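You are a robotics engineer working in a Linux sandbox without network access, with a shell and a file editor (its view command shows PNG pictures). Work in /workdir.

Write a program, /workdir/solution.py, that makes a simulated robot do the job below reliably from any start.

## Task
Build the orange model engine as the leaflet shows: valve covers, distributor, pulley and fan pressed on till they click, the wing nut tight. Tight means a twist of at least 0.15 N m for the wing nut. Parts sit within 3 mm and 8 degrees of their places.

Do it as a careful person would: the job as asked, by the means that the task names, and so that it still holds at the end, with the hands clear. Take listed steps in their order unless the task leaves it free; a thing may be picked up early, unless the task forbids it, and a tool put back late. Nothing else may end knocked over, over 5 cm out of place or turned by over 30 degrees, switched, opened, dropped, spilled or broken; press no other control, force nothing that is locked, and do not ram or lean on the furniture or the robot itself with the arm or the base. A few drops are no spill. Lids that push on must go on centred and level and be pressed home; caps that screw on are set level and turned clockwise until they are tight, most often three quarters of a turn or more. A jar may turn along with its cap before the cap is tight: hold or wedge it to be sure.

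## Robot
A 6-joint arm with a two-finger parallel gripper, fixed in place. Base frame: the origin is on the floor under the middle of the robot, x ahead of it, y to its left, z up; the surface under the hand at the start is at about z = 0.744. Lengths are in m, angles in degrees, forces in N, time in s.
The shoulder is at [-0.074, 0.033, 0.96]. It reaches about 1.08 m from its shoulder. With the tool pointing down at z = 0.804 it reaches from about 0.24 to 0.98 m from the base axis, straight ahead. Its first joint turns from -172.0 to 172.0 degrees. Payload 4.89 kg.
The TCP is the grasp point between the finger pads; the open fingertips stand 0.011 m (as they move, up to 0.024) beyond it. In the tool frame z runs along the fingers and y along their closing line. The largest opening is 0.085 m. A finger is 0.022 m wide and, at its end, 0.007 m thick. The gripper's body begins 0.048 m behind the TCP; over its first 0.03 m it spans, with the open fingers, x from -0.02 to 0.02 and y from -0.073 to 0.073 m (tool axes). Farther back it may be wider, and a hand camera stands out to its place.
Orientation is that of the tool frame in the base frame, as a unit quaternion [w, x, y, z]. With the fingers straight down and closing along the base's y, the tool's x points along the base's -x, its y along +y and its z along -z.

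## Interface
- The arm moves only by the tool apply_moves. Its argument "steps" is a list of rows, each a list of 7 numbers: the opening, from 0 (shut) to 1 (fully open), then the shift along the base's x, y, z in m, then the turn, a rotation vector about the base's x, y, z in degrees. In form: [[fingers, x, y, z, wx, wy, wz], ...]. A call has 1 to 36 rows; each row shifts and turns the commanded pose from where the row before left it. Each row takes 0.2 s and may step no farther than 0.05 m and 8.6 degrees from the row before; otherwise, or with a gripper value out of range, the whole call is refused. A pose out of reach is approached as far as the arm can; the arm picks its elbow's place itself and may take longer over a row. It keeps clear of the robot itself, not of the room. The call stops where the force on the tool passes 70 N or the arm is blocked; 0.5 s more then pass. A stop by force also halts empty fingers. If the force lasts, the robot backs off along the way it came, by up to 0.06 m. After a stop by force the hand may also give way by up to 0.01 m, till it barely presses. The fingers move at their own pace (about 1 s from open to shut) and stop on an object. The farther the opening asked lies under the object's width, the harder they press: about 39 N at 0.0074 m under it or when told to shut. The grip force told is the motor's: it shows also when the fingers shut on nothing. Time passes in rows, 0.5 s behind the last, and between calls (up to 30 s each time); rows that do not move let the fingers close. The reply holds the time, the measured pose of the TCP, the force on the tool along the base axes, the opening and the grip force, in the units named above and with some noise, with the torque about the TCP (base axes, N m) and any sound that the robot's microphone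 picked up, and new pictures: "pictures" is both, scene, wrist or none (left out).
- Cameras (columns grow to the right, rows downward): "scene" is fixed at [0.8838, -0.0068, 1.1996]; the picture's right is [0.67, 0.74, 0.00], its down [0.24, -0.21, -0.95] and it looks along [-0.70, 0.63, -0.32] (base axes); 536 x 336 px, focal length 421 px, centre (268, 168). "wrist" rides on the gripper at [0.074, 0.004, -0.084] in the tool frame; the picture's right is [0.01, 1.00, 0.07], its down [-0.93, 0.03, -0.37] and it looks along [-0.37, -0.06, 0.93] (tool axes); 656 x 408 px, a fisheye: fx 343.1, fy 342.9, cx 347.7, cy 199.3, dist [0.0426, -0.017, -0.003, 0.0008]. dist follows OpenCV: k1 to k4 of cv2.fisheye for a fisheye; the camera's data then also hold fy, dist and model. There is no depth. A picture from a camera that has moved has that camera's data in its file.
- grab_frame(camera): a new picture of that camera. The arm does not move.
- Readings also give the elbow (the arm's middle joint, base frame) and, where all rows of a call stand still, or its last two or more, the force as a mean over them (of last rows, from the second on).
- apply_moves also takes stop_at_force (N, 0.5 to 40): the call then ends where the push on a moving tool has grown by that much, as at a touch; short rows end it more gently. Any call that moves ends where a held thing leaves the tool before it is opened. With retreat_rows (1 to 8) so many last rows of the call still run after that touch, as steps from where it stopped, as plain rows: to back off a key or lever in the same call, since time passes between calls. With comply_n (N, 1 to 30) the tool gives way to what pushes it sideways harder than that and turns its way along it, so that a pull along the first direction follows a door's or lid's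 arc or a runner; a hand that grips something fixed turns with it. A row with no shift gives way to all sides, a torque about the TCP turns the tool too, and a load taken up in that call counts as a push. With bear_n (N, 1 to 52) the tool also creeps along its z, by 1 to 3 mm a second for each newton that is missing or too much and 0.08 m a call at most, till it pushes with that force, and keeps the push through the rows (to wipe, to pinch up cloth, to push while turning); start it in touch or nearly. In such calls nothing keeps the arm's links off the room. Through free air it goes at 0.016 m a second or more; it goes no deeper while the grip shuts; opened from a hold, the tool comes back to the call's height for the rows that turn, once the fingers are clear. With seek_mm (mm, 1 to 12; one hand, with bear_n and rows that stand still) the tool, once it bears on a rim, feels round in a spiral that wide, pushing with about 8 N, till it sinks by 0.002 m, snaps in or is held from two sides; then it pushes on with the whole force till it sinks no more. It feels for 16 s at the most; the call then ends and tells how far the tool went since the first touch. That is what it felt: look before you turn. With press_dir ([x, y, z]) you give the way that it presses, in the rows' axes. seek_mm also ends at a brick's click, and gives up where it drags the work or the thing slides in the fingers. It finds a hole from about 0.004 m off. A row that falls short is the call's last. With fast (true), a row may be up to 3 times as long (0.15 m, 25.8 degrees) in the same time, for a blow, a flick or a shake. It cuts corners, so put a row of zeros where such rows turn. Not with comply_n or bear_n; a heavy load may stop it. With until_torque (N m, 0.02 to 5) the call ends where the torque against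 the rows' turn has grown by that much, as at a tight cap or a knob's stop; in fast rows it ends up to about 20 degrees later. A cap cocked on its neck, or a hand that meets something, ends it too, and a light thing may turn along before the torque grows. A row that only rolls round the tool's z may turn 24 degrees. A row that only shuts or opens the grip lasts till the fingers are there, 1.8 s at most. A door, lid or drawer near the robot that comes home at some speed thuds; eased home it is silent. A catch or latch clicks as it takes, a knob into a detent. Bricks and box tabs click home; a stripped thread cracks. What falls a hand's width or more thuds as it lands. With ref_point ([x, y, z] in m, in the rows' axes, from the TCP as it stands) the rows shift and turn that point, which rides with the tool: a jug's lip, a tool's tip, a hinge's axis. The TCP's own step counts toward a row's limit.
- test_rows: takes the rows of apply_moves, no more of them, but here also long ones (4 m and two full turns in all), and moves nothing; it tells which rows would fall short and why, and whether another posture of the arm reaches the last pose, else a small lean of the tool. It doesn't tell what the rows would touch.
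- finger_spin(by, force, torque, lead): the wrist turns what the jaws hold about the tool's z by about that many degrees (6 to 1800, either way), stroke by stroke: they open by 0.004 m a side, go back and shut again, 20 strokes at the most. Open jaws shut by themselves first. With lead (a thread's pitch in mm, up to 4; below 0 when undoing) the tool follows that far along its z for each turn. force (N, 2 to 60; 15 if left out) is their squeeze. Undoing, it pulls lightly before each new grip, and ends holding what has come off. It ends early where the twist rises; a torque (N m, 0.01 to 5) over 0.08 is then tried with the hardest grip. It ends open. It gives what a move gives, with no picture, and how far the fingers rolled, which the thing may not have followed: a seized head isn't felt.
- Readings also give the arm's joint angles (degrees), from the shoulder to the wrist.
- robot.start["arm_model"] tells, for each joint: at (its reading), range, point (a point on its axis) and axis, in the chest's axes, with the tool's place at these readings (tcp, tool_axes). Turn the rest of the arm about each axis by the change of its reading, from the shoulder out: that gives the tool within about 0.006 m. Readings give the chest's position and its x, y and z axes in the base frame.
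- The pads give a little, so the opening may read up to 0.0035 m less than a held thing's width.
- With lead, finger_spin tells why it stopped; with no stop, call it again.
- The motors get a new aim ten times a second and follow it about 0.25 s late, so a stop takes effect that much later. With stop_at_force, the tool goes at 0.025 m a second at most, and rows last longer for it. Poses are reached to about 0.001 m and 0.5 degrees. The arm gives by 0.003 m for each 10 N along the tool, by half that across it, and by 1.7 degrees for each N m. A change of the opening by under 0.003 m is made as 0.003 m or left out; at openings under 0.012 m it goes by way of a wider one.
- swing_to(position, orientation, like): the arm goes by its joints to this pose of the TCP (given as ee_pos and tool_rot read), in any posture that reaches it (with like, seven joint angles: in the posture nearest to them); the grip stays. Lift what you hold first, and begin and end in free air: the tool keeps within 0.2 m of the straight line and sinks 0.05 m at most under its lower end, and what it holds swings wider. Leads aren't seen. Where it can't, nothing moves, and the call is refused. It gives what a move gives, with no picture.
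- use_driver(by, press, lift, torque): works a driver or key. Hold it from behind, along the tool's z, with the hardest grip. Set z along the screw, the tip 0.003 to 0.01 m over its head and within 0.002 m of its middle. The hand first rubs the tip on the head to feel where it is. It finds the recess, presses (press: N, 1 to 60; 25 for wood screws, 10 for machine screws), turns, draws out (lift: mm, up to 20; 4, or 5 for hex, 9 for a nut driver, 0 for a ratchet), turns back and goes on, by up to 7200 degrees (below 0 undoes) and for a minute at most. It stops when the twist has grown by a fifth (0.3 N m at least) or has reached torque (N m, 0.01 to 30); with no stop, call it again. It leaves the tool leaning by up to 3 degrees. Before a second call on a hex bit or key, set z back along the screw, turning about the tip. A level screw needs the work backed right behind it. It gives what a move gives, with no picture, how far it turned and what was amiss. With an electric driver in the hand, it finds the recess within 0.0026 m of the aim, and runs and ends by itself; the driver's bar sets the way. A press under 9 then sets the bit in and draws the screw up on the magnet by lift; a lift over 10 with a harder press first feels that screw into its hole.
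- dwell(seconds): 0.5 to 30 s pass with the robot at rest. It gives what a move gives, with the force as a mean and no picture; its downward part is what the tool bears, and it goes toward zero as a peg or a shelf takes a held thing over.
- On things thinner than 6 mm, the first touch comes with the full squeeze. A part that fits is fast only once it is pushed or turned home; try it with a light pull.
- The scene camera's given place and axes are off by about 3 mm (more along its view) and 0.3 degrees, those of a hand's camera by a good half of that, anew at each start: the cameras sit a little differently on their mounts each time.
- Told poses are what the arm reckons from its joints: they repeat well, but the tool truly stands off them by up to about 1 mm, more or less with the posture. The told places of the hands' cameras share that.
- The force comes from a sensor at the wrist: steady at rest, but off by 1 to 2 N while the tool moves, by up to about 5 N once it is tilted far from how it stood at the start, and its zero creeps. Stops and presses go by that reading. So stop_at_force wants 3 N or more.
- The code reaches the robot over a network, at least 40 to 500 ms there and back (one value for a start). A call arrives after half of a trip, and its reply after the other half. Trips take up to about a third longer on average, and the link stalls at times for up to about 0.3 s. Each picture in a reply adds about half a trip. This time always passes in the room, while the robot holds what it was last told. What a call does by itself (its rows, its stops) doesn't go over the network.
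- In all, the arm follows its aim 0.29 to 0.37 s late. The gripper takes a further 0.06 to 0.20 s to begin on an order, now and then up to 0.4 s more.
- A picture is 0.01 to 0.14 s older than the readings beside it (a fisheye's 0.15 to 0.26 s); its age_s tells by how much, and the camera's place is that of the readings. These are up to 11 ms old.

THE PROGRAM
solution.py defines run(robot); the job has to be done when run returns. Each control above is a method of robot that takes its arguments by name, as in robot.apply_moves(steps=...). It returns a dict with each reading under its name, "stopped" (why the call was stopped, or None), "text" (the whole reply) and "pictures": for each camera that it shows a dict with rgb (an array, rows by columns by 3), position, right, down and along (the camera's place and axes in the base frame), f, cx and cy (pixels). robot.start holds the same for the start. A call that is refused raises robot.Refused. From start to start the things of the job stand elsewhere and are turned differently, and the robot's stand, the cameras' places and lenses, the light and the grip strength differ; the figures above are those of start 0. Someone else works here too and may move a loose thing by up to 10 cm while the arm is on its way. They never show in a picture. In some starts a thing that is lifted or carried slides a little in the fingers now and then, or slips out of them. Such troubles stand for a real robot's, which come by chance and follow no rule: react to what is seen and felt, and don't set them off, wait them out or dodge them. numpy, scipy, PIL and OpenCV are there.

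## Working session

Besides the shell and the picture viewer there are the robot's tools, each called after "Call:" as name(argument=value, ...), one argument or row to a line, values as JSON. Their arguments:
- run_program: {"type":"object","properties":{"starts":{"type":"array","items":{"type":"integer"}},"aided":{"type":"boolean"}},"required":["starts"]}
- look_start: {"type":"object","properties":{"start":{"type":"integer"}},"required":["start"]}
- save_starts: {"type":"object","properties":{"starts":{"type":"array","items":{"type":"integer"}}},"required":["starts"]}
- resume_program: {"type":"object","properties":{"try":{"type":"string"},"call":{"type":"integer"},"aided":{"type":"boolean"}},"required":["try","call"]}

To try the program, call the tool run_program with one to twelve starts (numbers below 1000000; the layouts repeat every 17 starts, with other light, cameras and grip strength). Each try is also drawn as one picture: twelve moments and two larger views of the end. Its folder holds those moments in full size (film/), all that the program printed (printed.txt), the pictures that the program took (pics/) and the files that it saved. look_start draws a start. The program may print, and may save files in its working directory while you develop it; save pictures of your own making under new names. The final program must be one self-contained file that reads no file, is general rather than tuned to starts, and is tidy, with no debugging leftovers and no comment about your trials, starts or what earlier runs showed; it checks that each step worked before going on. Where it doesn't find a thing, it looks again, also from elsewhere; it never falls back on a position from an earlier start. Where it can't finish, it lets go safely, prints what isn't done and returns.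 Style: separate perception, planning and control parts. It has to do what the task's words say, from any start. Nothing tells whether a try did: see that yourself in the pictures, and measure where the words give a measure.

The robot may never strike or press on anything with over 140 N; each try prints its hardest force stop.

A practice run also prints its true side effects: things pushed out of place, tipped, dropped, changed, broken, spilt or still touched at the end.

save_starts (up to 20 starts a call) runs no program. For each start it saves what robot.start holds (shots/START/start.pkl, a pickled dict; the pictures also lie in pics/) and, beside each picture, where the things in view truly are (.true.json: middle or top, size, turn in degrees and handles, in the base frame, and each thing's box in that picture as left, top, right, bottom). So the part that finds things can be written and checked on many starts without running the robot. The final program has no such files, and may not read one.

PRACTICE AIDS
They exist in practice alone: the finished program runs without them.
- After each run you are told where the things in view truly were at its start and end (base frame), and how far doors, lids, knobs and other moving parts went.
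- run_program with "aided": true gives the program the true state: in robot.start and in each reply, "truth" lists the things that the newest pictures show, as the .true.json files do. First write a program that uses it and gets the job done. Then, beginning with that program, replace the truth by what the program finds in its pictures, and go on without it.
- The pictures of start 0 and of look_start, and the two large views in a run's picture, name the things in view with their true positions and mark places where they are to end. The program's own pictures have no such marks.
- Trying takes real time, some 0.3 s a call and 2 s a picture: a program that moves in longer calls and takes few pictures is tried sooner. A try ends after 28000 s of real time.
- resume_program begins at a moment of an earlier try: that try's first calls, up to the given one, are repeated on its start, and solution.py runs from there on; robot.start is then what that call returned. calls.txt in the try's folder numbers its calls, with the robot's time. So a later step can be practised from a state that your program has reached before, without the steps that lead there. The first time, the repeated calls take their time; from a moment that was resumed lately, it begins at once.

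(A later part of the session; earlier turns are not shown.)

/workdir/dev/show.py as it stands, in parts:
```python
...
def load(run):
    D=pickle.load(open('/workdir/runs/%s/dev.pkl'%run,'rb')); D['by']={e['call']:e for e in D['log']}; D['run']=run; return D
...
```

```bash
cd /workdir && cat src/60_arm.py src/62_bench.py src/70_job.py; cat dev/build.py dev/wrap.py
```

```text
# ======================================================================================
# Control: the arm, and the steps of the job
# ======================================================================================

class Setback(Exception):
    """A step did not work."""


class Arm:
    """The robot's controls in terms of poses, with its newest readings."""

    def __init__(self, robot):
        self.robot = robot
        self.kinematics = Kinematics(robot.start)
        self.clicks = 0
        self.take(robot.start)
        self.grip = self.opening
        self.correction = np.eye(4)
        self.mounts = []

    def take(self, reply):
        w, x, y, z = reply['tool_rot']
        self.tool = pose(Rotation.from_quat([x, y, z, w]).as_matrix(), reply['ee_pos'])
        self.opening = reply['opening']
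        self.force = np.array(reply.get('mean force', reply['wrist_force']), float)
        self.reply = reply
        return reply

    @property
    def mount(self):
        """The camera's pose in the tool's frame."""
        rotation = Rotation.from_matrix([T[:3, :3] for T in self.mounts]).mean().as_matrix()
        return pose(rotation, np.mean([T[:3, 3] for T in self.mounts], 0)) @ self.correction

    def row(self, move=(0, 0, 0), rotvec=(0, 0, 0)):
        return [float(v) for v in (np.clip(self.grip / WIDEST, 0, 1), *move, *rotvec)]

    def rows(self, poses, step=0.035, swing=7.5):
        rows = []
        for a, b in zip([self.tool] + poses, poses):
            move, rotvec = b[:3, 3] - a[:3, 3], rotvec_between(a, b)
            count = int(max(np.linalg.norm(move) / step, np.linalg.norm(rotvec) / swing)) + 1
            rows += [self.row(move / count, rotvec / count)] * count
        return rows

    def send(self, rows, **options):
        """Runs the rows, and tells why they were stopped, if they were."""
        for first in range(0, len(rows), 36):
            stopped = self.take(self.robot.apply_moves(steps=rows[first:first + 36], **options))['stopped']
            if stopped:
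                return stopped
        return None

    def follow(self, legs, step=0.035):
        """Moves through free air, and pauses at the end of each leg so as not to cut the corner."""
        stopped = self.send(self.rows([T for leg in legs for T in leg + leg[-1:]], step))
        if stopped or np.linalg.norm(self.tool[:3, 3] - legs[-1][-1][:3, 3]) > 5 * MM:
            raise Setback(stopped or 'the arm fell short')

    def creep(self, goal, force=6, step=5 * MM):
        """Moves slowly, and tells whether a touch ended the move."""
        return self.send(self.rows([goal], step, 3), stop_at_force=force) is not None

        self.grip = opening
        self.send([self.row()] * 2)

    def rest(self):
        """The force on the tool at rest."""
        self.send([self.row()] * 3)
        return self.force

    def look(self):
        """A picture from the hand's camera, taken at rest."""
        self.send([self.row()] * 2, pictures='wrist')
        return self.view(self.reply)

    def view(self, reply):
        view = View(reply['pictures']['wrist'], opening=self.opening)
        self.mounts.append(inverse(self.tool) @ view.T)
        view.T = view.T @ self.correction
        view.tool = self.tool = view.T @ inverse(self.mount)
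        view.blockers = fingers(view.tool, self.opening)
        return view


class Part:
    """A part of the kit and where it was seen last; the body is None while its place is not known."""

    def __init__(self, step):
        self.step, self.kind = step, step.kind
        self.body = None
        self.mounted = False


class Bench:
    """What is known of the things on the table, and the looks that keep it up to date."""

    TABLE = 0.744
    # Where the camera looks to and from, in the engine's frame, and how the hand is turned.
    SURVEY = [((-0.21, -0.02, 0), (-0.21, -0.05, 0.31), 90), ((-0.04, 0.06, 0.03), (-0.13, 0.08, 0.31), 20),
              ((-0.01, -0.02, 0.09), (-0.11, -0.14, 0.29), 45), ((0, -0.08, 0.04), (0, -0.17, 0.27), 90),
              ((0.01, -0.02, 0.09), (0.11, -0.14, 0.29), 135), ((0.04, 0.06, 0.03), (0.13, 0.08, 0.31), 160),
              ((0.18, 0, 0), (0.19, -0.04, 0.31), 90)]

    def __init__(self, arm):
        self.arm = arm
        self.parts = [Part(step) for step in STEPS]
        self.engine = self.leaflet = self.wrist = None
        self.views = []

    def bodies(self, without=None):
        return [self.engine] + [part.body for part in self.parts if part.body and part is not without]

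    def space(self, without=None):
        return Space(self.arm.kinematics, self.wrist, self.engine.T[2, 3], self.bodies(without) + [self.leaflet])

    def seat(self, step, engine=None):
        engine = engine or self.engine
        return engine.T @ pose(step.seat[:3, :3], step.seat[:3, 3] * MM * engine.scale)

    def travel(self, goal, load=None, grip=None):
        if grip is not None:
            self.arm.set_grip(grip)
        legs = self.space().way(self.arm.tool, goal, self.arm.opening, load)
        if legs is None:
            raise Setback('there is no free way')
        self.arm.follow(legs)

    def look_at(self, target, distance, yaw, direction=Z, clear=True):
        """A view of the target, or None where the camera cannot get one."""
        tool = viewpoint(self.space(), self.arm.mount, target, distance, yaw, self.arm.opening, direction, clear)
        if tool is None:
            return None
        self.travel(tool)
        return self.arm.look()

    def find_engine(self):
        arm, start = self.arm, self.arm.robot.start
        spots = [spot_engine(view, self.TABLE) for view in (View(start['pictures']['scene']), arm.view(start))]
        self.wrist = wrist_shape(arm.mount)
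        sweep = [0.7 * turn((heading(arm.tool[:3, 3]) + a) * Z)[:3, 0] + self.TABLE * Z
                 for a in (0, -25, -50, -75, 25, 50)]
        for place in leaders(spots, 2) + sweep:
            outward = unit(place * [1, 1, 0])
            tool = aimed(arm.mount, place - 0.1 * outward + 0.43 * Z, place + 0.05 * Z, outward)
            legs = Space(arm.kinematics, self.wrist, self.TABLE + 0.27, []).way(arm.tool, tool, arm.opening)
            if legs:
                arm.follow(legs)
                self.views = [arm.look()]
                support, engine = match_engine(self.views[0], place)
                if support > 0.48:
                    self.engine, self.leaflet = engine, Body(LEAFLET, engine.T @ shift((0.4, 0.11, 0)))
                    return
        raise Setback('the engine was not found')

    def look_around(self):
        engine, views = self.engine.T, []
        for target, eye, yaw in self.SURVEY:
            line = apply(engine, eye) - apply(engine, target)
            views.append(self.look_at(apply(engine, target), np.linalg.norm(line), heading(engine[:3, 0]) + yaw, line, False))
        return [view for view in views if view]

    def survey(self):
        """Measures the engine, the camera's true mount and the leaflet, and finds the parts."""
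        self.views += self.look_around()
        told, slack = self.views[0].T, (20, 20, 20, 0, 0, 5)
        engine = fit(self.engine, self.views, slack, reaches=(8, 6, 4, 3), scale_slack=5)
        self.engine = fit(engine, self.views, slack, scale_slack=5, camera_slack=(2, 2, 3, 0.4, 0.4, 0.4))
        self.arm.correction = self.arm.correction @ inverse(told) @ self.views[0].T
        self.leaflet = find_leaflet(self.views, self.engine)
        self.take_stock(self.views)

    def take_stock(self, views):
        """Finds the loose parts in the views, the large ones first so that they are not taken for small ones."""
        loose = [part for part in self.parts if not part.mounted]
        for part in loose:
            part.body = None
        for part in sorted(loose, key=lambda part: -np.prod(np.ptp(part.kind.shape.bounds, axis=0))):
            plan = Plan(views, self.engine.T, (-0.42, 0.32), (-0.21, 0.2), self.bodies(), [self.leaflet])
            found = find_parts(part.kind, part.kind.rests[:1], plan, self.engine.scale, self.bodies())
            if found and found[0][0] > 0.3:
                part.body = found[0][1]
            note('stock', part.kind.name, [round(s, 2) for s, _ in found[:2]], body=part.body)  #DEV

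    def inspect(self, part):
        """Measures a loose part from close by, and returns the view; None if it is not there."""
        place = middle(part.body)
        view = self.look_at(place, 0.17, heading(place))
        if view is None:
            return None
        others = self.bodies(part)
        plan = Plan([view], shift((*place[:2], self.engine.T[2, 3])), both(0.12), both(0.12), others, [self.leaflet])
        found = find_parts(part.kind, part.kind.rests, plan, self.engine.scale, others, [part.body])
        part.body = found[0][1] if found and found[0][0] > 0.35 else None
        note('inspect', part.kind.name, [round(s, 2) for s, _ in found[:3]], body=found and found[0][1], view=view)  #DEV
        return view if part.body else None


class Fitter:
    """Takes the parts from the table and puts them on the engine."""

    def __init__(self, arm, bench):
        self.arm, self.bench = arm, bench
        self.load = None   # the held part, in the tool's frame

    def plan(self, part):
        """A transfer for the part, and whether it ends on the seat rather than at a handier place on the table."""
        bench, space = self.bench, self.bench.space(part)
        direct = plan_mounting(space, part.step, part.body, bench.seat(part.step))
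        if direct and direct.source.cost < 1.6:
            return direct, True
        spot = free_spots(space, apply(bench.engine.T, grid(0.02, 0.2 * X, 0.04 * Y) - 0.07 * Y))[0]
        laying = plan_laying(space, part.kind, part.body, part.kind.rests[0], spot)
        if not (laying or direct):
            raise Setback('the hand cannot get at it')
        return laying or direct, not laying

    def pick(self, part, transfer, view):
        arm, bench, source = self.arm, self.bench, transfer.source
        bench.travel(shift(source.away) @ source.tool, grip=source.opening)
        views, others = [view, arm.look()], bench.bodies(part)
        body = settle_on_table(part.body.at(source.part), views, others, (5, 4, 3, 2, 1.5))
        note('pregrasp', part.kind.name, round(likeness(part.kind, body, views[1:], others), 2), mm(middle(body) - middle(part.body)), body=body, view=views[1])  #DEV
        part.body = body
        held = inverse(transfer.hold)[:3, 3]
        swing = rotvec_between(source.part, body.T)[2] if part.kind.period or abs(body.T[2, 2]) < 0.9 else 0
        tool = pose((turn(swing * Z) @ source.tool)[:3, :3], apply(body.T, held))
        if arm.creep(tool):
            note('touch', mm(arm.tool[:3, 3] - tool[:3, 3]), arm.force)  #DEV
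            raise Setback('the fingers met something')
        arm.set_grip(max(transfer.width - 10 * MM, 0))
        self.load = body.at(inverse(arm.tool) @ body.T)
        note('grip', mm(transfer.width), mm(arm.opening), arm.reply['grasp_force'], arm.force)  #DEV
        part.body = None
        arm.follow([[shift(source.away) @ arm.tool]], 0.015)
        self.measure_load(part.kind, arm.look())

    def measure_load(self, kind, view):
        body = self.load.at(view.tool @ self.load.T)
        pads = view.tool @ shift((fingertip(view.opening) - 6 * MM) * Z)
        fitted = fit(body, [view], (2, 0.5, 1, 1, 4, 1), pads, (8, 6, 4, 3, 2, 2))
        note('load', kind.name, round(edge_support(fitted, view)[0], 2), mm(view.tool[:3, :3].T @ (fitted.T[:3, 3] - body.T[:3, 3])), np.round(view.tool[:3, :3].T @ rotvec_between(body.T, fitted.T), 1), body=fitted, view=view)  #DEV
        self.load = fitted.at(inverse(view.tool) @ fitted.T)

    def line_up(self, part, transfer):
        """Brings the held part over its pegs, and returns the tool's pose in which it would be home."""
        arm, bench, step = self.arm, self.bench, part.step
        twist = inverse(bench.seat(step)) @ transfer.target.part
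        off = shift((step.peg + 5) * MM * bench.engine.scale * Z)
        hover = transfer.target.part @ off @ inverse(self.load.T)
        bench.travel(shift(0.015 * transfer.target.part[:3, 2]) @ hover, self.load)
        arm.follow([[hover]], 0.008)
        view = arm.look()
        self.measure_load(part.kind, view)
        held = self.load.at(view.tool @ self.load.T)
        engine = fit(bench.engine, [view], (1, 1, 0.5, 0.15, 0.15, 0.3), shift(bench.seat(step)[:3, 3]), others=bench.bodies()[1:] + [held])
        note('engine', round(edge_support(engine, view, bench.bodies()[1:] + [held])[0], 2), mm(apply(inverse(bench.seat(step)), bench.seat(step, engine)[:3, 3])), np.round(rotvec_between(bench.engine.T, engine.T), 2), body=engine, view=view)  #DEV
        seat = bench.seat(step, engine) @ twist
        arm.follow([[seat @ off @ inverse(self.load.T)]])
        return seat

    def mount(self, part):
        arm, bench = self.arm, self.bench
        view = bench.inspect(part)
        if view is None:
            raise Setback('it was not found')
        transfer, direct = self.plan(part)
        note('plan', direct, round(transfer.cost, 1))  #DEV
        self.pick(part, transfer, view)
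        seat = self.line_up(part, transfer)
        mark(self, part, transfer, seat)  #DEV
        self.insert(part, transfer, seat)

    def insert(self, part, transfer, seat):
        arm, bench = self.arm, self.bench
        home, axis = seat @ inverse(self.load.T), seat[:3, 2]

        def where():
            return mm(seat[:3, :3].T @ (arm.tool[:3, 3] - home[:3, 3])), np.round(seat[:3, :3].T @ arm.force, 1)

        arm.creep(shift(-3 * MM * axis) @ home, 5, 2 * MM)
        note('insert', *where(), arm.reply['stopped'], arm.reply.get('sound'))
        if (arm.tool[:3, 3] - home[:3, 3]) @ axis > 2 * MM or part.step.fixing == 'click':
            arm.send([arm.row()] * 6, bear_n=45 if part.step.fixing == 'click' else 10, seek_mm=3, press_dir=[float(v) for v in -axis])
            note('seek', *where(), arm.reply['stopped'], {k: v for k, v in arm.reply.items() if k not in arm.robot.start and 'joints' not in k})
        self.measure_load(part.kind, arm.look())
        arm.set_grip(transfer.target.opening)
        arm.follow([[shift(transfer.target.away) @ arm.tool]], 0.01)
        view = arm.look()
        part.body, part.mounted = self.load.at(seat), True
        body = fit(part.body, [view], (1, 1, 3, 2, 2, 2), reaches=(8, 6, 4, 3, 2, 2), others=bench.bodies(part))
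        note('seated', round(edge_support(body, view, bench.bodies(part))[0], 2), mm(apply(inverse(seat), body.T[:3, 3])), body=body, view=view)
        self.load = None


def run(robot):
    arm = Arm(robot)
    bench = Bench(arm)
    fitter = Fitter(arm, bench)
    bench.find_engine()
    bench.survey()
    for part in bench.parts:
        mark(fitter)  #DEV
        fitter.mount(part)
# build.py [final] [-v] [resume RUN CALL FILE]
import sys,glob,pickle,base64,zlib,re
a=sys.argv[1:]
s=''.join(open(f).read() for f in sorted(glob.glob('/workdir/src/*.py')))
if 'final' in a: s=''.join(l for l in s.splitlines(True) if not l.rstrip().endswith('#DEV'))
else:
    s+=open('/workdir/dev/wrap.py').read()+'VERBOSE=%s\nSTATE=None\n'%('-v' in a)
    if 'resume' in a:
        run,call,f=a[a.index('resume')+1:][:3]
        m=[m for m in pickle.load(open('/workdir/runs/%s/dev.pkl'%run,'rb'))['marks'] if m['call']==int(call)][-1]
        s+='STATE=pickle.loads(zlib.decompress(base64.b64decode(%r)))\n'%base64.b64encode(zlib.compress(pickle.dumps(m)))+open(f).read()
    if 'extra' in a: s+=open(a[a.index('extra')+1]).read()
compile(s,'solution.py','exec'); open('/workdir/solution.py','w').write(s); print(len(s.splitlines()),'lines')


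# ---------------- development wrapper ----------------
import pickle, base64, zlib, time, traceback
np.set_printoptions(precision=2, suppress=True, linewidth=200, legacy='1.25')
DEV = dict(log=[], notes=[], marks=[], calls=0, truth={}, tiles=[])
TRUE = {'intake manifold':MANIFOLD,'distributor':DISTRIBUTOR,'finned valve cover':COVER,'crank pulley':PULLEY,'cooling fan':FAN,'carburetor':CARBURETOR,'round air cleaner':CLEANER,'wing nut':NUT}
CENTRE = {'intake manifold':10.25,'distributor':17,'finned valve cover':8,'crank pulley':7,'cooling fan':13,'carburetor':11,'round air cleaner':8.5,'wing nut':7.4}
def mm(v): return np.round(np.asarray(v) * 1000, 1)
def _name(body): return next((n for n, k in TRUE.items() if k.shape is body.shape), 'engine')
def note(*a, body=None, view=None):
    text = '%d ' % DEV['calls'] + ' '.join(str(x) for x in a)
    if body:
        n = _name(body); cs = DEV['truth'].get(n)
        if cs: text += ' err%s' % mm(min((body.world(CENTRE[n] * MM * Z) - c for c in cs), key=np.linalg.norm))
    DEV['notes'].append(dict(text=text, call=DEV['calls'], body=(_name(body), body.T, body.scale) if body else None,
                             view=view and (getattr(view, 'call', 0), view.T, view.tool, view.opening)))
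    if VERBOSE: print(text)
def _plain(x):
    if isinstance(x, Body): return ('Body', 'leaflet' if x.shape is LEAFLET else _name(x), x.T, x.scale)
    if isinstance(x, (Transfer, Berth)): return (type(x).__name__, *map(_plain, x))
    if isinstance(x, Part): return ('Part', [s is x.step for s in STEPS].index(True))
    return x
def _rich(x, bench):
    if isinstance(x, tuple) and x and isinstance(x[0], str):
        if x[0] == 'Body': return Body({'engine': ENGINE, 'leaflet': LEAFLET}.get(x[1]) or TRUE[x[1]].shape, x[2], x[3])
        if x[0] == 'Part': return bench.parts[x[1]]
        return globals()[x[0]](*[_rich(y, bench) for y in x[1:]])
    return x
def mark(fitter, *extra):
    b, a = fitter.bench, fitter.arm
    DEV['marks'].append(dict(call=DEV['calls'], start={k: v for k, v in START.items() if k in ('arm_model', 'chest axes', 'chest position')},
        arm=dict(correction=a.correction, mounts=a.mounts, grip=a.grip), engine=_plain(b.engine), leaflet=_plain(b.leaflet),
        parts=[(_plain(p.body), p.mounted) for p in b.parts], load=_plain(fitter.load), extra=[_plain(x) for x in extra],
        more={k: v for k, v in vars(b).items() if isinstance(v, np.ndarray)}))
    note('MARK', len(extra))
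class Logged:
    def __init__(self, robot): self.r, self.start, self.Refused = robot, START, robot.Refused
    def __getattr__(self, name):
        def call(**kw):
            o = getattr(self.r, name)(**kw); DEV['calls'] += 1
            e = dict(o, call=DEV['calls'], name=name, kw=kw)
            if o.get('pictures'):
                e['pictures'] = {c: dict(p, rgb=None) for c, p in o['pictures'].items()}
                DEV['truth'] = {}
                for t in o.get('truth') or []: DEV['truth'].setdefault(t['name'], []).append(np.array(t.get('centre', (0, 0, 0))))
            DEV['log'].append(e)
            return {k: v for k, v in o.items() if k != 'truth'}
        return call
_view = Arm.view
def _tagged(self, reply):
    v = _view(self, reply); v.call = DEV['calls']; return v
Arm.view = _tagged
def restore(robot):
    m = STATE; arm = Arm(robot); vars(arm).update(m['arm']); bench = Bench(arm); fitter = Fitter(arm, bench)
    bench.engine, bench.leaflet, bench.wrist = _rich(m['engine'], bench), _rich(m['leaflet'], bench), wrist_shape(arm.mount)
    vars(bench).update(m['more'])
    for p, (b, done) in zip(bench.parts, m['parts']): p.body, p.mounted = _rich(b, bench), done
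    fitter.load = _rich(m['load'], bench)
    return fitter, [_rich(x, bench) for x in m['extra']]
_run = run
def run(robot):
    global START
    START = dict(robot.start, **(STATE['start'] if STATE else {})); DEV['calls'] = STATE['call'] if STATE else 0
    DEV['log'].append(dict(START, call=DEV['calls'], name='start', kw={}, pictures={c: dict(p, rgb=None) for c, p in (START.get('pictures') or {}).items()}))
    t0 = time.time()
    try:
        if STATE:
            fitter, extra = restore(Logged(robot)); resumed(fitter, *extra)
        else: _run(Logged(robot))
    except Exception:
        print(traceback.format_exc()[-900:])
    finally:
        print('calls', DEV['calls'], 'real %.0fs cpu %.0fs' % (time.time() - t0, time.process_time()))
        pickle.dump(DEV, open('dev.pkl', 'wb')); open('notes.txt', 'w').write('\n'.join(n['text'] for n in DEV['notes']) + '\n')
```

```bash
cd /workdir && ls runs; cat runs/010_start12/notes.txt; cat dev/lib.py dev/show.py dev/calls.py dev/ed.py; ls runs/010_start12 runs/010_start12/film
```

```text
002_start3
003_start0
004_start12
005_start12
006_start3
007_start0
007_start1
007_start10
007_start11
007_start2
007_start3
007_start4
007_start5
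007_start6
007_start7
007_start8
007_start9
008_start12
008_start13
008_start14
008_start15
008_start16
010_start12
011_start12
012_start12
013_start12
16 stock fan [np.float64(0.82), np.float64(0.16)] err[-0.8 -0.2  0.1]
16 stock air cleaner [np.float64(0.79), np.float64(0.12)] err[-0.5  0.1  0.3]
16 stock intake manifold [np.float64(0.9), np.float64(0.5)] err[-0.9 -0.1 -0.2]
16 stock valve cover [np.float64(0.67), np.float64(0.6)] err[-1.2  0.4 -0.6]
16 stock valve cover [np.float64(0.6), np.float64(0.43)] err[-0.6 -0.6 -1. ]
16 stock carburetor [np.float64(0.64), np.float64(0.12)] err[-0.5 -0.5 -0.4]
16 stock distributor [np.float64(0.54), np.float64(0.19)] err[-0.4  0.2 -0.7]
16 stock pulley [np.float64(0.77), np.float64(0.13)] err[-0.5  0.3 -0.6]
16 stock wing nut [np.float64(0.75), np.float64(0.18)] err[-0.9 -0.1  0.1]
16 MARK 0
18 inspect intake manifold [np.float64(0.99), np.float64(0.99), np.float64(0.49)] err[-1.3  0.3 -0.5]
18 plan True 2.2
21 pregrasp intake manifold 0.81 [0.  0.1 0.2] err[-1.3  0.4 -0.3]
23 grip 36.9 36.8 42.1 [-0.01 -0.04 -0.31]
25 load intake manifold 0.88 [-0.8  0.8  1. ] [-0.2 -0.9 -0.1] err[-0.2  0.8 -1. ]
28 load intake manifold 0.66 [ 0.5 -0.1  4.1] [0.4 1.  0.1] err[-1.4  0.6 -0.7]
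28 engine 0.76 [-0.1  0.1 -0.4] [ 0.01 -0.06 -0.05]
29 MARK 3
31 insert [-0.1  0.2  0.5] [ 0.2 -0.8 -0.3] stopped in row 4: the force on the tool changed by as much as was asked; the commanded pose now lies on the row's line, as far along as the tool got None
32 load intake manifold 0.79 [-0.1 -0.1  0.4] [ 0.2  0.  -0. ] err[-0.8  0.7 -0.9]
35 seated 0.92 [-0.   0.4 -0.4] err[-0.8  0.7 -1.4]
35 MARK 0
37 inspect distributor [np.float64(0.57), np.float64(0.55), np.float64(0.35)] err[-0.7  1.1 -1.7]
37 plan True 2.0
40 pregrasp distributor 0.39 [ 0.3  0.3 -0.2] err[-0.4  1.4 -2. ]
42 grip 20.6 20.3 38.9 [-1.05  0.47  2.18]
44 load distributor 0.48 [0.3 0.  0.3] [ 0.1 -0.  -0.2] err[-0.7  1.8 -2.2]
47 load distributor 0.54 [ 1.1  0.1 -2.5] [-0.   3.1 -0.1] err[-0.3  0.6 -0.5]
47 engine 0.76 [ 0.1  0.5 -0.1] [-0.05 -0.03 -0.16]
48 MARK 3
49 insert [-0.1  0.1  9.8] [-1.4 -0.3 -1.8] stopped in row 5: the force on the tool changed by as much as was asked; the commanded pose now lies on the row's line, as far along as the tool got None
50 seek [ -0.5  -0.6 -15.7] [-0.8 -1.  14. ] stopped in row 6: it sank and bears again, or is held from two sides; the commanded pose is now the measured one {'mean force': [-1.14, -0.46, 13.97], 'the tool went since the first touch': [-0.0003, 0.0002, -0.0163], 'stopped in row 6': 'it sank and bears again, or is held from two sides; the commanded pose is now the measured one'}
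51 load distributor 0.18 [-2.5 -1.2  1.3] [ 0.4 -3.9  0. ] err[  2.9   3.4 -12.8]
54 seated 0.56 [-0.   0.8  0. ] err[ 0.2  0.6 -1.4]
54 MARK 0
56 inspect valve cover [np.float64(0.69), np.float64(0.69), np.float64(0.51)] err[-1.4 -0.3  0.7]
56 plan True 2.1
59 pregrasp valve cover 0.66 [ 0.5  0.7 -1.8] err[-0.9  0.4 -1.1]
61 grip 28.2 28.0 39.9 [-0.29  0.08  0.62]
63 load valve cover 0.66 [ 0.2 -0.  -1.6] [-0.1  1.1  0.3] err[-0.9  0.3 -0.1]
66 load valve cover 0.76 [ 0.5 -0.1  1.7] [ 0.9 -0.3 -0.1] err[-1.2 -0.   1. ]
66 engine 0.67 [-0.6  0.3  0.1] [-0.03 -0.18  0.05]
67 MARK 3
68 insert [0.3 0.2 1.4] [-2.6 -0.7  2.2] stopped in row 7: the force on the tool changed by as much as was asked; the commanded pose now lies on the row's line, as far along as the tool got None
69 seek [-0.6 -0.6 -2.2] [-1.3 -0.  13.5] stopped in row 6: it sank and bears again, or is held from two sides; the commanded pose is now the measured one {'mean force': [7.57, -1.22, 11.23], 'the tool went since the first touch': [-0.0028, 0.0, -0.0023], 'stopped in row 6': 'it sank and bears again, or is held from two sides; the commanded pose is now the measured one'}
70 load valve cover 0.66 [-0.9 -0.  -2.3] [ 0.  -1.3  0.1] err[-1.5  0.8 -0.8]
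73 seated 0.81 [ 0.7  0.4 -0.4] err[-1.8  0.6 -0.5]
73 MARK 0
75 inspect valve cover [np.float64(0.64), np.float64(0.55), np.float64(0.4)] err[-0.8 -0.3  0.5]
75 plan True 2.3
78 pregrasp valve cover 0.55 [ 0.9  0.  -1.3] err[ 0.1 -0.3 -0.8]
80 grip 28.2 28.0 43.7 [-0.02 -0.71  0.23]
import sys,pickle,json,glob,time
for f in sorted(glob.glob('/workdir/src/*.py')): exec(compile(open(f).read(),f,'exec'))
np.set_printoptions(precision=3,suppress=True,linewidth=200)
def toolof(o):
    q=o['tool_rot']; return pose(Rotation.from_quat(list(q[1:])+list(q[:1])).as_matrix(),o['ee_pos'])
def mkview(o,cam=np.eye(4)):
    T=toolof(o); v=View(o['pictures']['wrist'],T,o['opening']); v.blockers=fingers(T,o['opening']); v.T0=v.T.copy(); v.T=v.T@cam; return v
def draw(body,v,size=500,pad=1.15,others=(),text=''):
    P,uv,n=expected_edges(body,v,others); al=v.project(body.world(body.shape.corners())); c=(al.max(0)+al.min(0))/2; k=size/(np.ptp(al,axis=0).max()*pad+4)
    M=np.array([[k,0,size/2-k*c[0]],[0,k,size/2-k*c[1]]]); im=cv2.warpAffine(v.rgb[...,::-1].astype(np.uint8),M,(size,size),flags=cv2.INTER_CUBIC)
    if len(uv):
        d,st,_=find_edges(v,uv,n,2)
        for q,e,s in zip(uv*k+M[:,2],d,st): cv2.circle(im,(int(round(q[0])),int(round(q[1]))),1,(0,255,0) if abs(e)<.7 and s>.12 else (255,0,255),-1)
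    cv2.putText(im,text,(3,14),0,.5,(0,0,0),3); cv2.putText(im,text,(3,14),0,.5,(0,255,255),1)
    return im
def sheet(tiles,cols,out='/workdir/tmp/a.png'):
    tiles=list(tiles)
    while len(tiles)%cols: tiles.append(tiles[0]*0)
    cv2.imwrite(out,np.vstack([np.hstack(tiles[i:i+cols]) for i in range(0,len(tiles),cols)]))
NAMES={'intake manifold':MANIFOLD,'distributor':DISTRIBUTOR,'finned valve cover':COVER,'crank pulley':PULLEY,'cooling fan':FAN,'carburetor':CARBURETOR,'round air cleaner':CLEANER,'wing nut':NUT}
# show.py RUN[,RUN..] regex [size cols pad]
exec(open('/workdir/dev/lib.py').read()); import re,os
def load(run):
    D=pickle.load(open('/workdir/runs/%s/dev.pkl'%run,'rb')); D['by']={e['call']:e for e in D['log']}; D['run']=run; return D
def picture(D,call,cam='wrist'):
    cs=[e['call'] for e in D['log'] if cam in (e.get('pictures') or {})]
    f=sorted(glob.glob('/workdir/runs/%s/pics/*_%s.png'%(D['run'],cam)),key=lambda f:int(os.path.basename(f).split('_')[0]))[cs.index(call)-len(cs)]
    return dict(D['by'][call]['pictures'][cam],rgb=cv2.imread(f)[...,::-1])
def viewof(D,n):
    call,T,tool,op=n['view']; v=View(picture(D,call),tool,op); v.T=T; v.blockers=fingers(tool,op); return v
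def bodyof(b): return Body({'engine':ENGINE,'leaflet':LEAFLET}.get(b[-3]) or NAMES[b[-3]].shape,b[-2],b[-1])
def runs(pat): return [os.path.basename(r) for p in pat.split(',') for r in sorted(glob.glob('/workdir/runs/'+p)) if os.path.exists(r+'/dev.pkl')]
if __name__=='__main__' and sys.argv[0].endswith('show.py'):
    size,cols,pad=(list(map(float,sys.argv[3:]))+[380,4,1.4][len(sys.argv)-3:]); T=[]
    for run in runs(sys.argv[1]):
        D=load(run)
        for n in D['notes']:
            if n['view'] and n['body'] and re.search(sys.argv[2],n['text']): T.append(draw(bodyof(n['body']),viewof(D,n),int(size),pad,text=run[9:]+':'+n['text']))
    sheet(T[:48],int(cols))
import pickle,sys,numpy as np
D=pickle.load(open('/workdir/runs/%s/dev.pkl'%sys.argv[1],'rb')); a,b=map(int,sys.argv[2:4])
std=set(D['log'][0])|{'mean force',"joints allow a turn about the tool's z of",'truth'}
for e in D['log']:
    if a<=e['call']<=b: print(e['call'],e['t'],len(e['kw'].get('steps',[])),{k:v for k,v in e['kw'].items() if k not in('steps','press_dir')},e['ee_pos'],e['wrist_force'],e['wrist_torque'],e['opening'],e['grasp_force'],{k:str(v)[:45] for k,v in e.items() if k not in std})
def sub(f,a,b,n=1):
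    f='/workdir/'+f; s=open(f).read(); assert a in s,(f,a); assert n==0 or s.count(a)==n,(f,a,s.count(a)); open(f,'w').write(s.replace(a,b))
def cut(f,a,b,new):
    """replace from marker a up to (not including) marker b (None: the end)"""
    f='/workdir/'+f; s=open(f).read(); i=s.index(a); j=len(s) if b is None else s.index(b,i+1); open(f,'w').write(s[:i]+new+s[j:])
runs/010_start12:
calls.txt
dev.pkl
film
film.png
notes.txt
pics
printed.txt
solution.py

runs/010_start12/film:
00_0s.png
01_12s.png
02_31s.png
03_43s.png
04_81s.png
05_97s.png
06_123s.png
07_141s.png
08_169s.png
09_193s.png
10_231s.png
11_248s.png
```

View /workdir/start0/pics/000_scene.png

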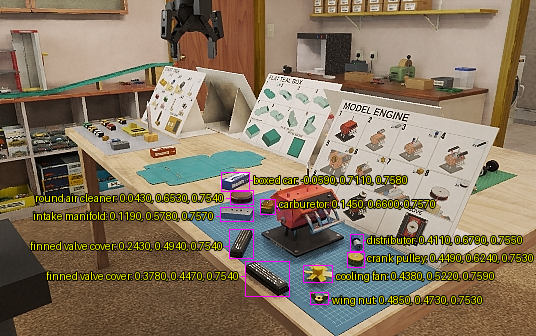

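```bash
cd /workdir && cat tmp/t13.py; cat tmp/t15.py; cat tmp/t14.py; cat shots/17/*scene*.true.json | head -c 3500
```

```text
exec(open('dev/lib.py').read())
from multiprocessing import Pool
C=pickle.load(open('tmp/calib.pkl','rb'))
def one(d):
    c=C[d]; E=Body(ENGINE,c['T'],c['s']); kin=Kinematics(c['start']); W=wrist_shape(c['mount'])
    lf=[t for t in c['truth'] if 'leaflet' in t['name']][0]; lx=apply(inverse(E.T),lf['centre'])[0]+.215
    loose=[(NAMES[n],Body(NAMES[n].shape,T,c['s'])) for n,T in c['parts']]; fixed=[E,Body(LEAFLET,E.T@shift(c['leaf']*Y+lx*X))]
    out=d[14:]; t0=time.time()
    for st in STEPS:
        i=[k is st.kind for k,_ in loose].index(True); b=loose.pop(i)[1]
        seat=E.T@pose(st.seat[:3,:3],st.seat[:3,3]*MM*E.scale)
        sp=Space(kin,W,E.T[2,3],fixed+[x for _,x in loose])
        tr=plan_mounting(sp,st,b,seat); fixed.append(b.at(seat)); pre=''
        if not tr or tr.source.cost>1.6:
            t1=time.time(); spot=free_spots(sp,apply(E.T,grid(.02,.2*X,.04*Y)-.08*Y))[0]
            tl=plan_laying(sp,st.kind,b,st.kind.rests[0],spot)
            pre='(direct %s; lay %s %.0fs)'%(tr and round(tr.source.cost,1), 'NONE!!!!!' if not tl else 'w%.0f lean %.0f tilt %.0f c%.1f room %.1f'%(tl.width*1e3,angle_between(-tl.source.tool[:3,2],Z),np.degrees(tl.source.tool[2,1]),tl.source.cost,1e3*sp.room_along([tl.source.tool],tl.source.opening)),time.time()-t1)
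            if tl: tr=plan_mounting(sp,st,b.at(tl.target.part),seat)
        if pre: out+='\n    %s '%st.kind.name.split()[-1][:3]+pre+('%3.0f %.1f+%.1f'%(np.degrees(np.arctan2(tr.hold[0,2],-tr.hold[2,2])),tr.source.cost,tr.target.cost) if tr else 'NONE!!!!!!!')
    return out+' %.0fs'%(time.time()-t0)
with Pool(2) as p:
    for o in p.imap(one,[d for d in C if len(sys.argv)<2 or d[14:] in sys.argv[1:]]): print(o,flush=True)
exec(open('dev/lib.py').read())
C=pickle.load(open('tmp/calib.pkl','rb'))
def setup(k,kind,built=True):
    c=[c for d,c in C.items() if d[14:]==str(k)][0]
    E=Body(ENGINE,c['T'],c['s']); kin=Kinematics(c['start']); W=wrist_shape(c['mount'])
    lf=[t for t in c['truth'] if 'leaflet' in t['name']][0]; lx=apply(inverse(E.T),lf['centre'])[0]+.215
    loose=[(NAMES[n],Body(NAMES[n].shape,T,c['s'])) for n,T in c['parts']]; fixed=[E,Body(LEAFLET,E.T@shift(c['leaf']*Y+lx*X))]
    for st in STEPS:
        if not built and st.kind is not kind: continue
        i=[k is st.kind for k,_ in loose].index(True); b=loose.pop(i)[1]
        if st.kind is kind: return E,Space(kin,W,E.T[2,3],fixed+[x for _,x in loose]),b
        fixed.append(b.at(E.T@pose(st.seat[:3,:3],st.seat[:3,3]*MM*E.scale)))
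if __name__=='__main__':
  for k,kind,built in((11,NUT,True),(2,NUT,True),(2,NUT,False),(4,PULLEY,True),(4,PULLEY,False)):
    E,sp,b=setup(k,kind,built); res=[]; print(k,built,apply(inverse(E.T),b.T[:3,3]))
    for pinch in kind.pinches+kind.spares:
        for lean in range(-54,55,6):
            for tilt in (0,4,-4,8,-8,12,-12):
                R=(pinch.frame@turn((180+lean)*Y)@turn(tilt*X))[:3,:3]; h=hold_for(b,pinch,R,[table_floor(b,b.T)])
                if h is None: continue
                for T in alike(kind,b.T,pinch):
                    tool=T@inverse(h); op=pinch.width*b.scale*MM+.006
                    g=[min(gap(p,t) for t in sp.things) for p in fingers(tool,op)+[Body(sp.wrist,tool)]]
                    res.append((min(g),pinch.width,lean,tilt,tool,np.round(np.array(g)*1e3)))
    res.sort(key=lambda r:-r[0])
    for r in res[:5]: print('  ',r[1:4],r[5],'camdir %.0f'%heading((inverse(E.T)@r[4])[:3,0]),sp.kinematics.solve(r[4],strict=False), sp.room_along([r[4]],r[1]*MM+.008))
exec(open('dev/lib.py').read())
C=pickle.load(open('tmp/calib.pkl','rb')); T=[]
for d,c in C.items():
    E=Body(ENGINE,c['T'],c['s']); im=np.full((260,480,3),255,np.uint8); k=650
    px=lambda P: np.round(apply(inverse(E.T),P)[...,:2]*[k,-k]+[290,120]).astype(np.int32)
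    def dr(b,col):
        for i,(_,cs) in enumerate(b.shape.solids): cv2.polylines(im,[cv2.convexHull(px(b.world(cs)))],True,(255,0,0) if b.shape is DISTRIBUTOR.shape and i>1 else col,1)
    dr(E,(0,120,255))
    for n,P in c['parts']: dr(Body(NAMES[n].shape,P,c['s']),(0,0,0))
    for t in c['truth']:
        if t['name']=='boxed car': s=np.array(t['size'])*500; dr(Body(Shape().box(both(s[0]),both(s[1]),both(s[2])),shift(t['centre'])@turn(t['yaw']*Z)),(255,0,255))
    y=int(120-c['leaf']*k); cv2.line(im,(150,y),(430,y),(0,160,0))
    r=px(np.zeros(3)); cv2.line(im,(290,120),tuple(map(int,r)),(200,200,200))
    cv2.putText(im,d[14:]+' r%.2f s%.2f'%(np.linalg.norm(E.T[:2,3]),c['s']),(3,14),0,.5,(0,0,0)); cv2.rectangle(im,(0,0),(479,259),0); T.append(im)
sheet(T,4)cat: 'shots/17/*scene*.true.json': No such file or directory
```

```bash
cd /workdir && python tmp/t14.py; ls shots/17 shots/17/*; python - <<'E'
import json,glob
f=glob.glob('/workdir/shots/17/pics/*scene*.true.json')[0]
for t in json.load(open(f)): print(t)
E
ls tmp/*.png
```

```text
shots/17/start.pkl

shots/17:
pics
start.pkl

shots/17/pics:
000_scene.json
000_scene.png
000_scene.true.json
000_wrist.json
000_wrist.png
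000_wrist.true.json
time_s
things
tmp/a.png
tmp/b.png
tmp/c.png
```

View /workdir/tmp/a.png

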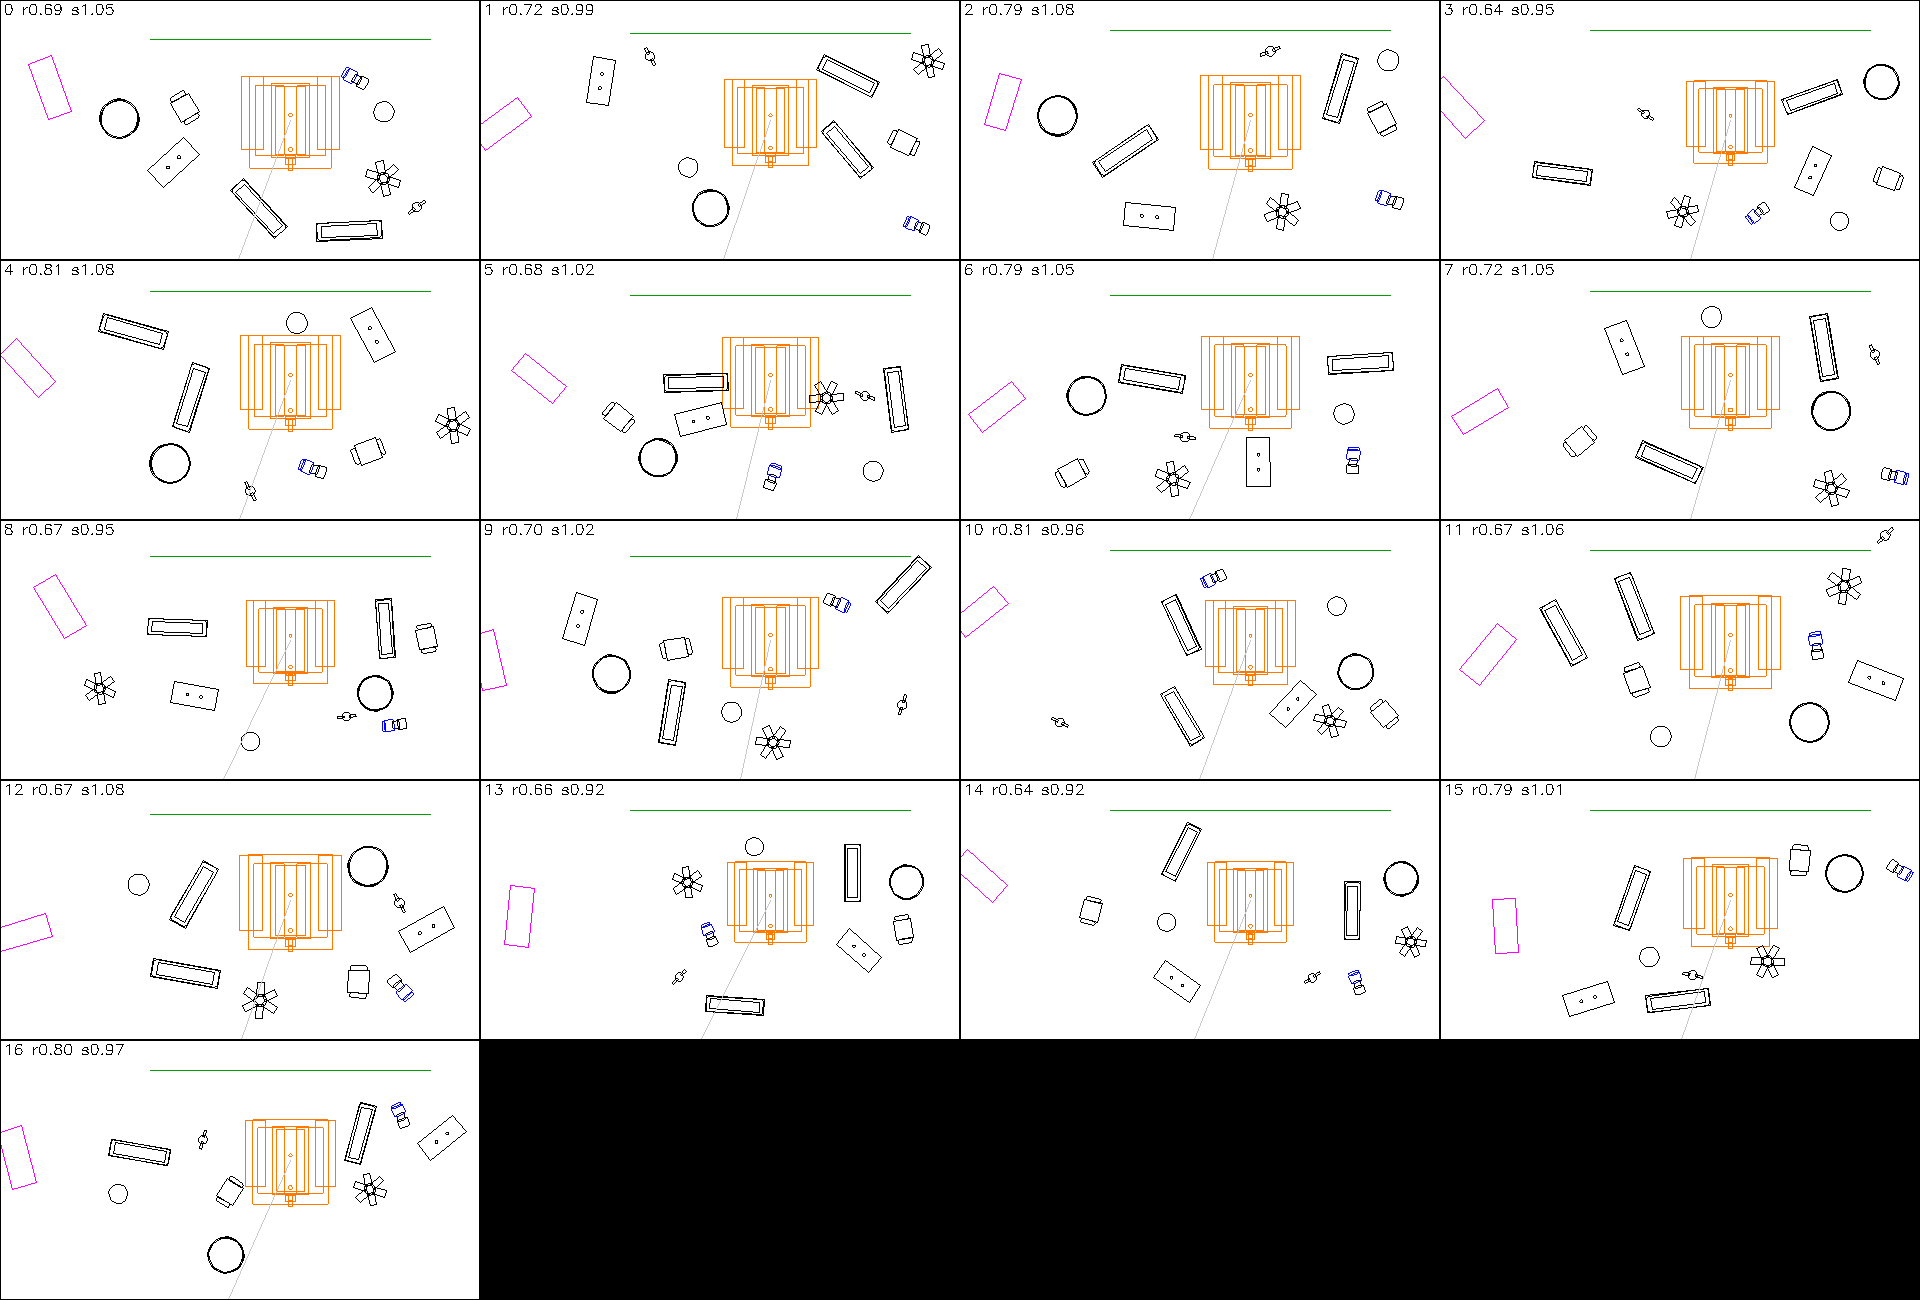

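```bash
cd /workdir && python dev/calls.py 010_start12 79 81; python dev/calls.py 012_start12 0 200 | tail -15; python - <<'E'
import pickle
D=pickle.load(open('/workdir/runs/010_start12/dev.pkl','rb'))
e=D['log'][-1]; print(e['text'][:900]); 
e=[e for e in D['log'] if e.get('truth')][-3]
for t in e['truth']: print(t)
print(D['log'][0]['arm_model']['range'])
E
cat dev/e2.py
```

```text
79 244.0 8 {'stop_at_force': 6} [0.1405, 0.5072, 0.7769] [0.0, -0.6, -0.2] [0.09, 0.02, 0.02] 0.044 0.0 {}
80 245.9 2 {} [0.1405, 0.5071, 0.7771] [0.0, -0.9, 0.4] [0.1, -0.04, 0.01] 0.028 43.7 {}
81 247.5 4 {} [0.1407, 0.5074, 0.8125] [-0.1, -0.5, 0.1] [0.06, -0.03, 0.03] 0.0179 0.1 {'stopped in row 4': 'the held thing left the tool; the commanded p'}
108 291.5 4 {} [0.3855, 0.581, 0.891] [24.3, -5.0, 39.2] [-0.21, -0.18, 0.09] 0.0 38.5 {}
109 293.3 4 {} [0.3855, 0.581, 0.891] [28.3, -7.9, 43.4] [-0.26, -0.14, 0.14] 0.0 38.8 {}
110 295.2 5 {} [0.4029, 0.5779, 0.9118] [-1.2, -0.1, 3.2] [-0.04, -0.39, -0.05] 0.0 39.2 {}
111 296.5 2 {} [0.4028, 0.578, 0.9117] [-1.1, 0.1, 2.9] [-0.05, -0.37, -0.02] 0.0 39.8 {}
112 300.3 14 {} [0.3133, 0.5716, 0.9352] [0.2, -0.8, -0.1] [0.11, 0.02, 0.02] 0.0 39.9 {}
113 302.2 5 {} [0.3136, 0.5717, 0.9118] [-0.3, -0.1, 0.0] [0.0, -0.05, 0.02] 0.0 39.5 {}
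114 303.8 3 {} [0.3136, 0.5717, 0.9119] [-0.2, 0.2, 0.1] [-0.06, -0.03, 0.03] 0.0 39.5 {}
115 305.6 4 {} [0.3137, 0.5718, 0.9096] [-0.4, 0.2, 0.3] [-0.03, -0.06, 0.02] 0.0 39.4 {}
116 307.4 4 {} [0.3136, 0.572, 0.9087] [-0.3, -0.2, 0.3] [0.02, -0.06, 0.03] 0.0 39.1 {}
117 309.1 4 {} [0.3134, 0.5718, 0.9064] [-0.7, -0.2, -0.1] [0.03, -0.09, 0.01] 0.0 39.8 {}
118 310.9 4 {} [0.3137, 0.5717, 0.9056] [-0.3, 0.0, -0.3] [-0.01, -0.04, 0.01] 0.0 39.7 {}
119 312.6 4 {} [0.3137, 0.5717, 0.9047] [-1.0, -1.1, 2.2] [0.1, -0.1, 0.03] 0.0 39.1 {}
120 314.4 4 {} [0.3137, 0.5717, 0.9047] [-1.7, -1.6, 6.6] [0.03, -0.09, 0.01] 0.0 38.4 {}
121 316.1 4 {} [0.3137, 0.5717, 0.9047] [-2.3, -2.9, 13.1] [-0.03, -0.04, 0.01] 0.0 38.7 {}
122 318.1 5 {} [0.3133, 0.5714, 0.9485] [-0.1, -0.7, -0.5] [0.1, -0.02, -0.01] 0.0 39.7 {}
t: 247.5
ee_pos: [0.1407, 0.5074, 0.8125]
tool_rot: [0.0, 0.162, 0.987, 0.002]
wrist_force: [-0.1, -0.5, 0.1]
wrist_torque: [0.06, -0.03, 0.03]
opening: 0.0179
grasp_force: 0.1
joint angles: [65.9, 20.3, 0.0, 120.7, 141.4, 90.0, 84.5]
elbow: [0.1142, 0.1381, 1.3591]
joints allow a turn about the tool's z of: [90.0, -260.0]
chest position: [0.0002, -0.0001, 0.96]
chest axes: [[1.0, 0.0, 0.0], [0.0, 1.0, 0.0], [0.0, 0.0, 1.0]]
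stopped in row 4: the held thing left the tool; the commanded pose is now the measured one
{'name': 'intake manifold', 'centre': [0.319, 0.601, 0.875], 'size': [0.037, 0.078, 0.023], 'yaw': 171.0, 'tilt': 0, 'foot_top_z': [0.863, 0.886]}
{'name': 'carburetor', 'centre': [0.401, 0.453, 0.763], 'size': [0.032, 0.05, 0.024], 'yaw': -10.0, 'tilt': 0, 'foot_top_z': [0.751, 0.775]}
{'name': 'round air cleaner', 'centre': [0.443, 0.626, 0.76], 'size': [0.063, 0.063, 0.018], 'yaw': -175.0, 'tilt': 0, 'foot_top_z': [0.751, 0.769]}
{'name': 'distributor', 'centre': [0.31, 0.547, 0.883], 'size': [0.021, 0.021, 0.037], 'yaw': -118.0, 'tilt': 0, 'foot_top_z': [0.865, 0.901]}
{'name': 'finned valve cover', 'centre': [0.14, 0.507, 0.759], 'size': [0.028, 0.104, 0.017], 'yaw': 71.0, 'tilt': 0, 'foot_top_z': [0.751, 0.768]}
{'name': 'finned valve cover', 'centre': [0.367, 0.585, 0.866], 'size': [0.028, 0.104, 0.017], 'yaw': 171.0, 'tilt': 40, 'foot_top_z': [0.851, 0.882]}
{'name': 'crank pulley', 'centre': [0.09, 0.653, 0.758], 'size': [0.032, 0.032, 0.015], 'yaw': 12.0, 'tilt': 0, 'foot_top_z': [0.751, 0.766]}
{'name': 'cooling fan', 'centre': [0.247, 0.448, 0.765], 'size': [0.055, 0.054, 0.028], 'yaw': -102.0, 'tilt': 0, 'foot_top_z': [0.751, 0.779]}
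{'name': 'wing nut', 'centre': [0.482, 0.563, 0.759], 'size': [0.032, 0.014, 0.016], 'yaw': -69.0, 'tilt': 0, 'foot_top_z': [0.751, 0.767]}
{'name': 'boxed car', 'centre': [-0.1, 0.608, 0.793], 'size': [0.089, 0.037, 0.03], 'yaw': 7.0, 'tilt': 90, 'foot_top_z': [0.749, 0.838]}
{'name': 'flat teal box right front ear', 'centre': [-0.181, 0.588, 0.751], 'handles': [[-0.189, 0.568, 0.751]], 'moves': 'turns', 'axis': [-0.99, 0.16, 0.0], 'pivot': [-0.176, 0.614, 0.751], 'now': -0.0, 'shut_open': [90.0, 0.0]}
{'name': 'flat teal box right side', 'centre': [-0.167, 0.679, 0.751], 'moves': 'turns', 'axis': [-0.16, -0.99, 0.0], 'pivot': [-0.188, 0.683, 0.751], 'now': 0.0, 'shut_open': [90.0, 0.0]}
{'name': 'model engine leaflet', 'centre': [0.338, 0.821, 0.882], 'size': [0.42, 0.193, 0.265], 'yaw': -10.0, 'tilt': 0, 'foot_top_z': [0.749, 1.015]}
{'name': 'flat teal box right back ear', 'centre': [-0.153, 0.768, 0.751], 'handles': [[-0.154, 0.787, 0.751]], 'moves': 'turns', 'axis': [0.99, -0.16, 0.0], 'pivot': [-0.156, 0.744, 0.751], 'now': 0.0, 'shut_open': [90.0, 0.0]}
{'name': 'flat teal box wall top', 'centre': [-0.282, 0.58, 0.751], 'moves': 'turns', 'axis': [-0.99, 0.16, 0.0], 'pivot': [-0.281, 0.584, 0.751], 'now': -0.0, 'shut_open': [90.0, 0.0]}
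{'name': 'flat teal box inner wall', 'centre': [-0.285, 0.556, 0.751], 'handles': [[-0.288, 0.543, 0.751]], 'moves': 'turns', 'axis': [-0.99, 0.16, 0.0], 'pivot': [-0.282, 0.577, 0.751], 'now': 0.0, 'shut_open': [90.0, 0.0]}
[[-170.0, 170.0], [-95.0, 112.0], [0.0, 0.0], [2.0, 164.0], [-66.0, 273.0], [-170.0, 170.0], [-175.0, 175.0]]

import pickle
def aimed(mount, eye, target, down):
    along = unit(np.asarray(target) - eye); right = unit(np.cross(down, along))
    return pose(np.array([right, np.cross(along, right), along]).T, eye) @ inverse(mount)
def run(robot):
    arm=Arm(robot); kin=Kinematics(robot.start); log=[dict(robot.start,tag='start')]
    def look(tag):
        v=arm.look(); log.append(dict(arm.reply,tag=tag)); return v
    try:
        vs=[View(robot.start['pictures']['scene']),arm.view(robot.start)]
        sp=[spot_engine(v,0.744) for v in vs]; place=leaders(sp,1)[0]
        out=unit(place*[1,1,0])
        T=aimed(arm.mount,place-0.1*out+0.43*Z,place+0.05*Z,out); arm.move(T)
        sup,E=match_engine(look('top'),place)
        print([(round(a,2),np.round(b-E.T[:3,3],3)) for a,b in sp],round(sup,2),E.scale)
        W=lambda v: apply(E.T,v); D=lambda v: E.T[:3,:3]@np.array(v,float)
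        def go(T):
            q0,q1=kin.solve(arm.tool),kin.solve(T)
            if q1 is None or q0 is None: print('unreachable'); return False
            M=kin.forward((q0+q1)/2)[0]; M[:3,3]=(arm.tool[:3,3]+T[:3,3])/2+0.02*Z
            arm.move(M,T); return True
        for x in (-0.2,0,0.2):
            if go(aimed(arm.mount,W((x,-0.12 if x==0 else -0.08,0.38)),W((x,-0.02,0)),D(Y))): look('survey')
        views=[]
        for eye,tg,dn in [((0.14,-0.03,0.30),(0,0,0.11),(-1,.3,0)),((0.11,-0.14,0.29),(0,0,0.10),(-1,1,0)),((0,-0.04,0.33),(0,0,.1),(0,1,0)),((0,-0.21,0.26),(0,-0.03,0.10),(0,1,0)),((-0.11,-0.14,0.29),(0,0,0.10),(1,1,0)),((-0.14,0,0.30),(0,0,0.11),(1,0,0))]:
            if go(aimed(arm.mount,W(eye),W(tg),D(dn))): views.append(look('engine'))
        look('again')
    finally:
        pickle.dump(log,open('log.pkl','wb'))
```

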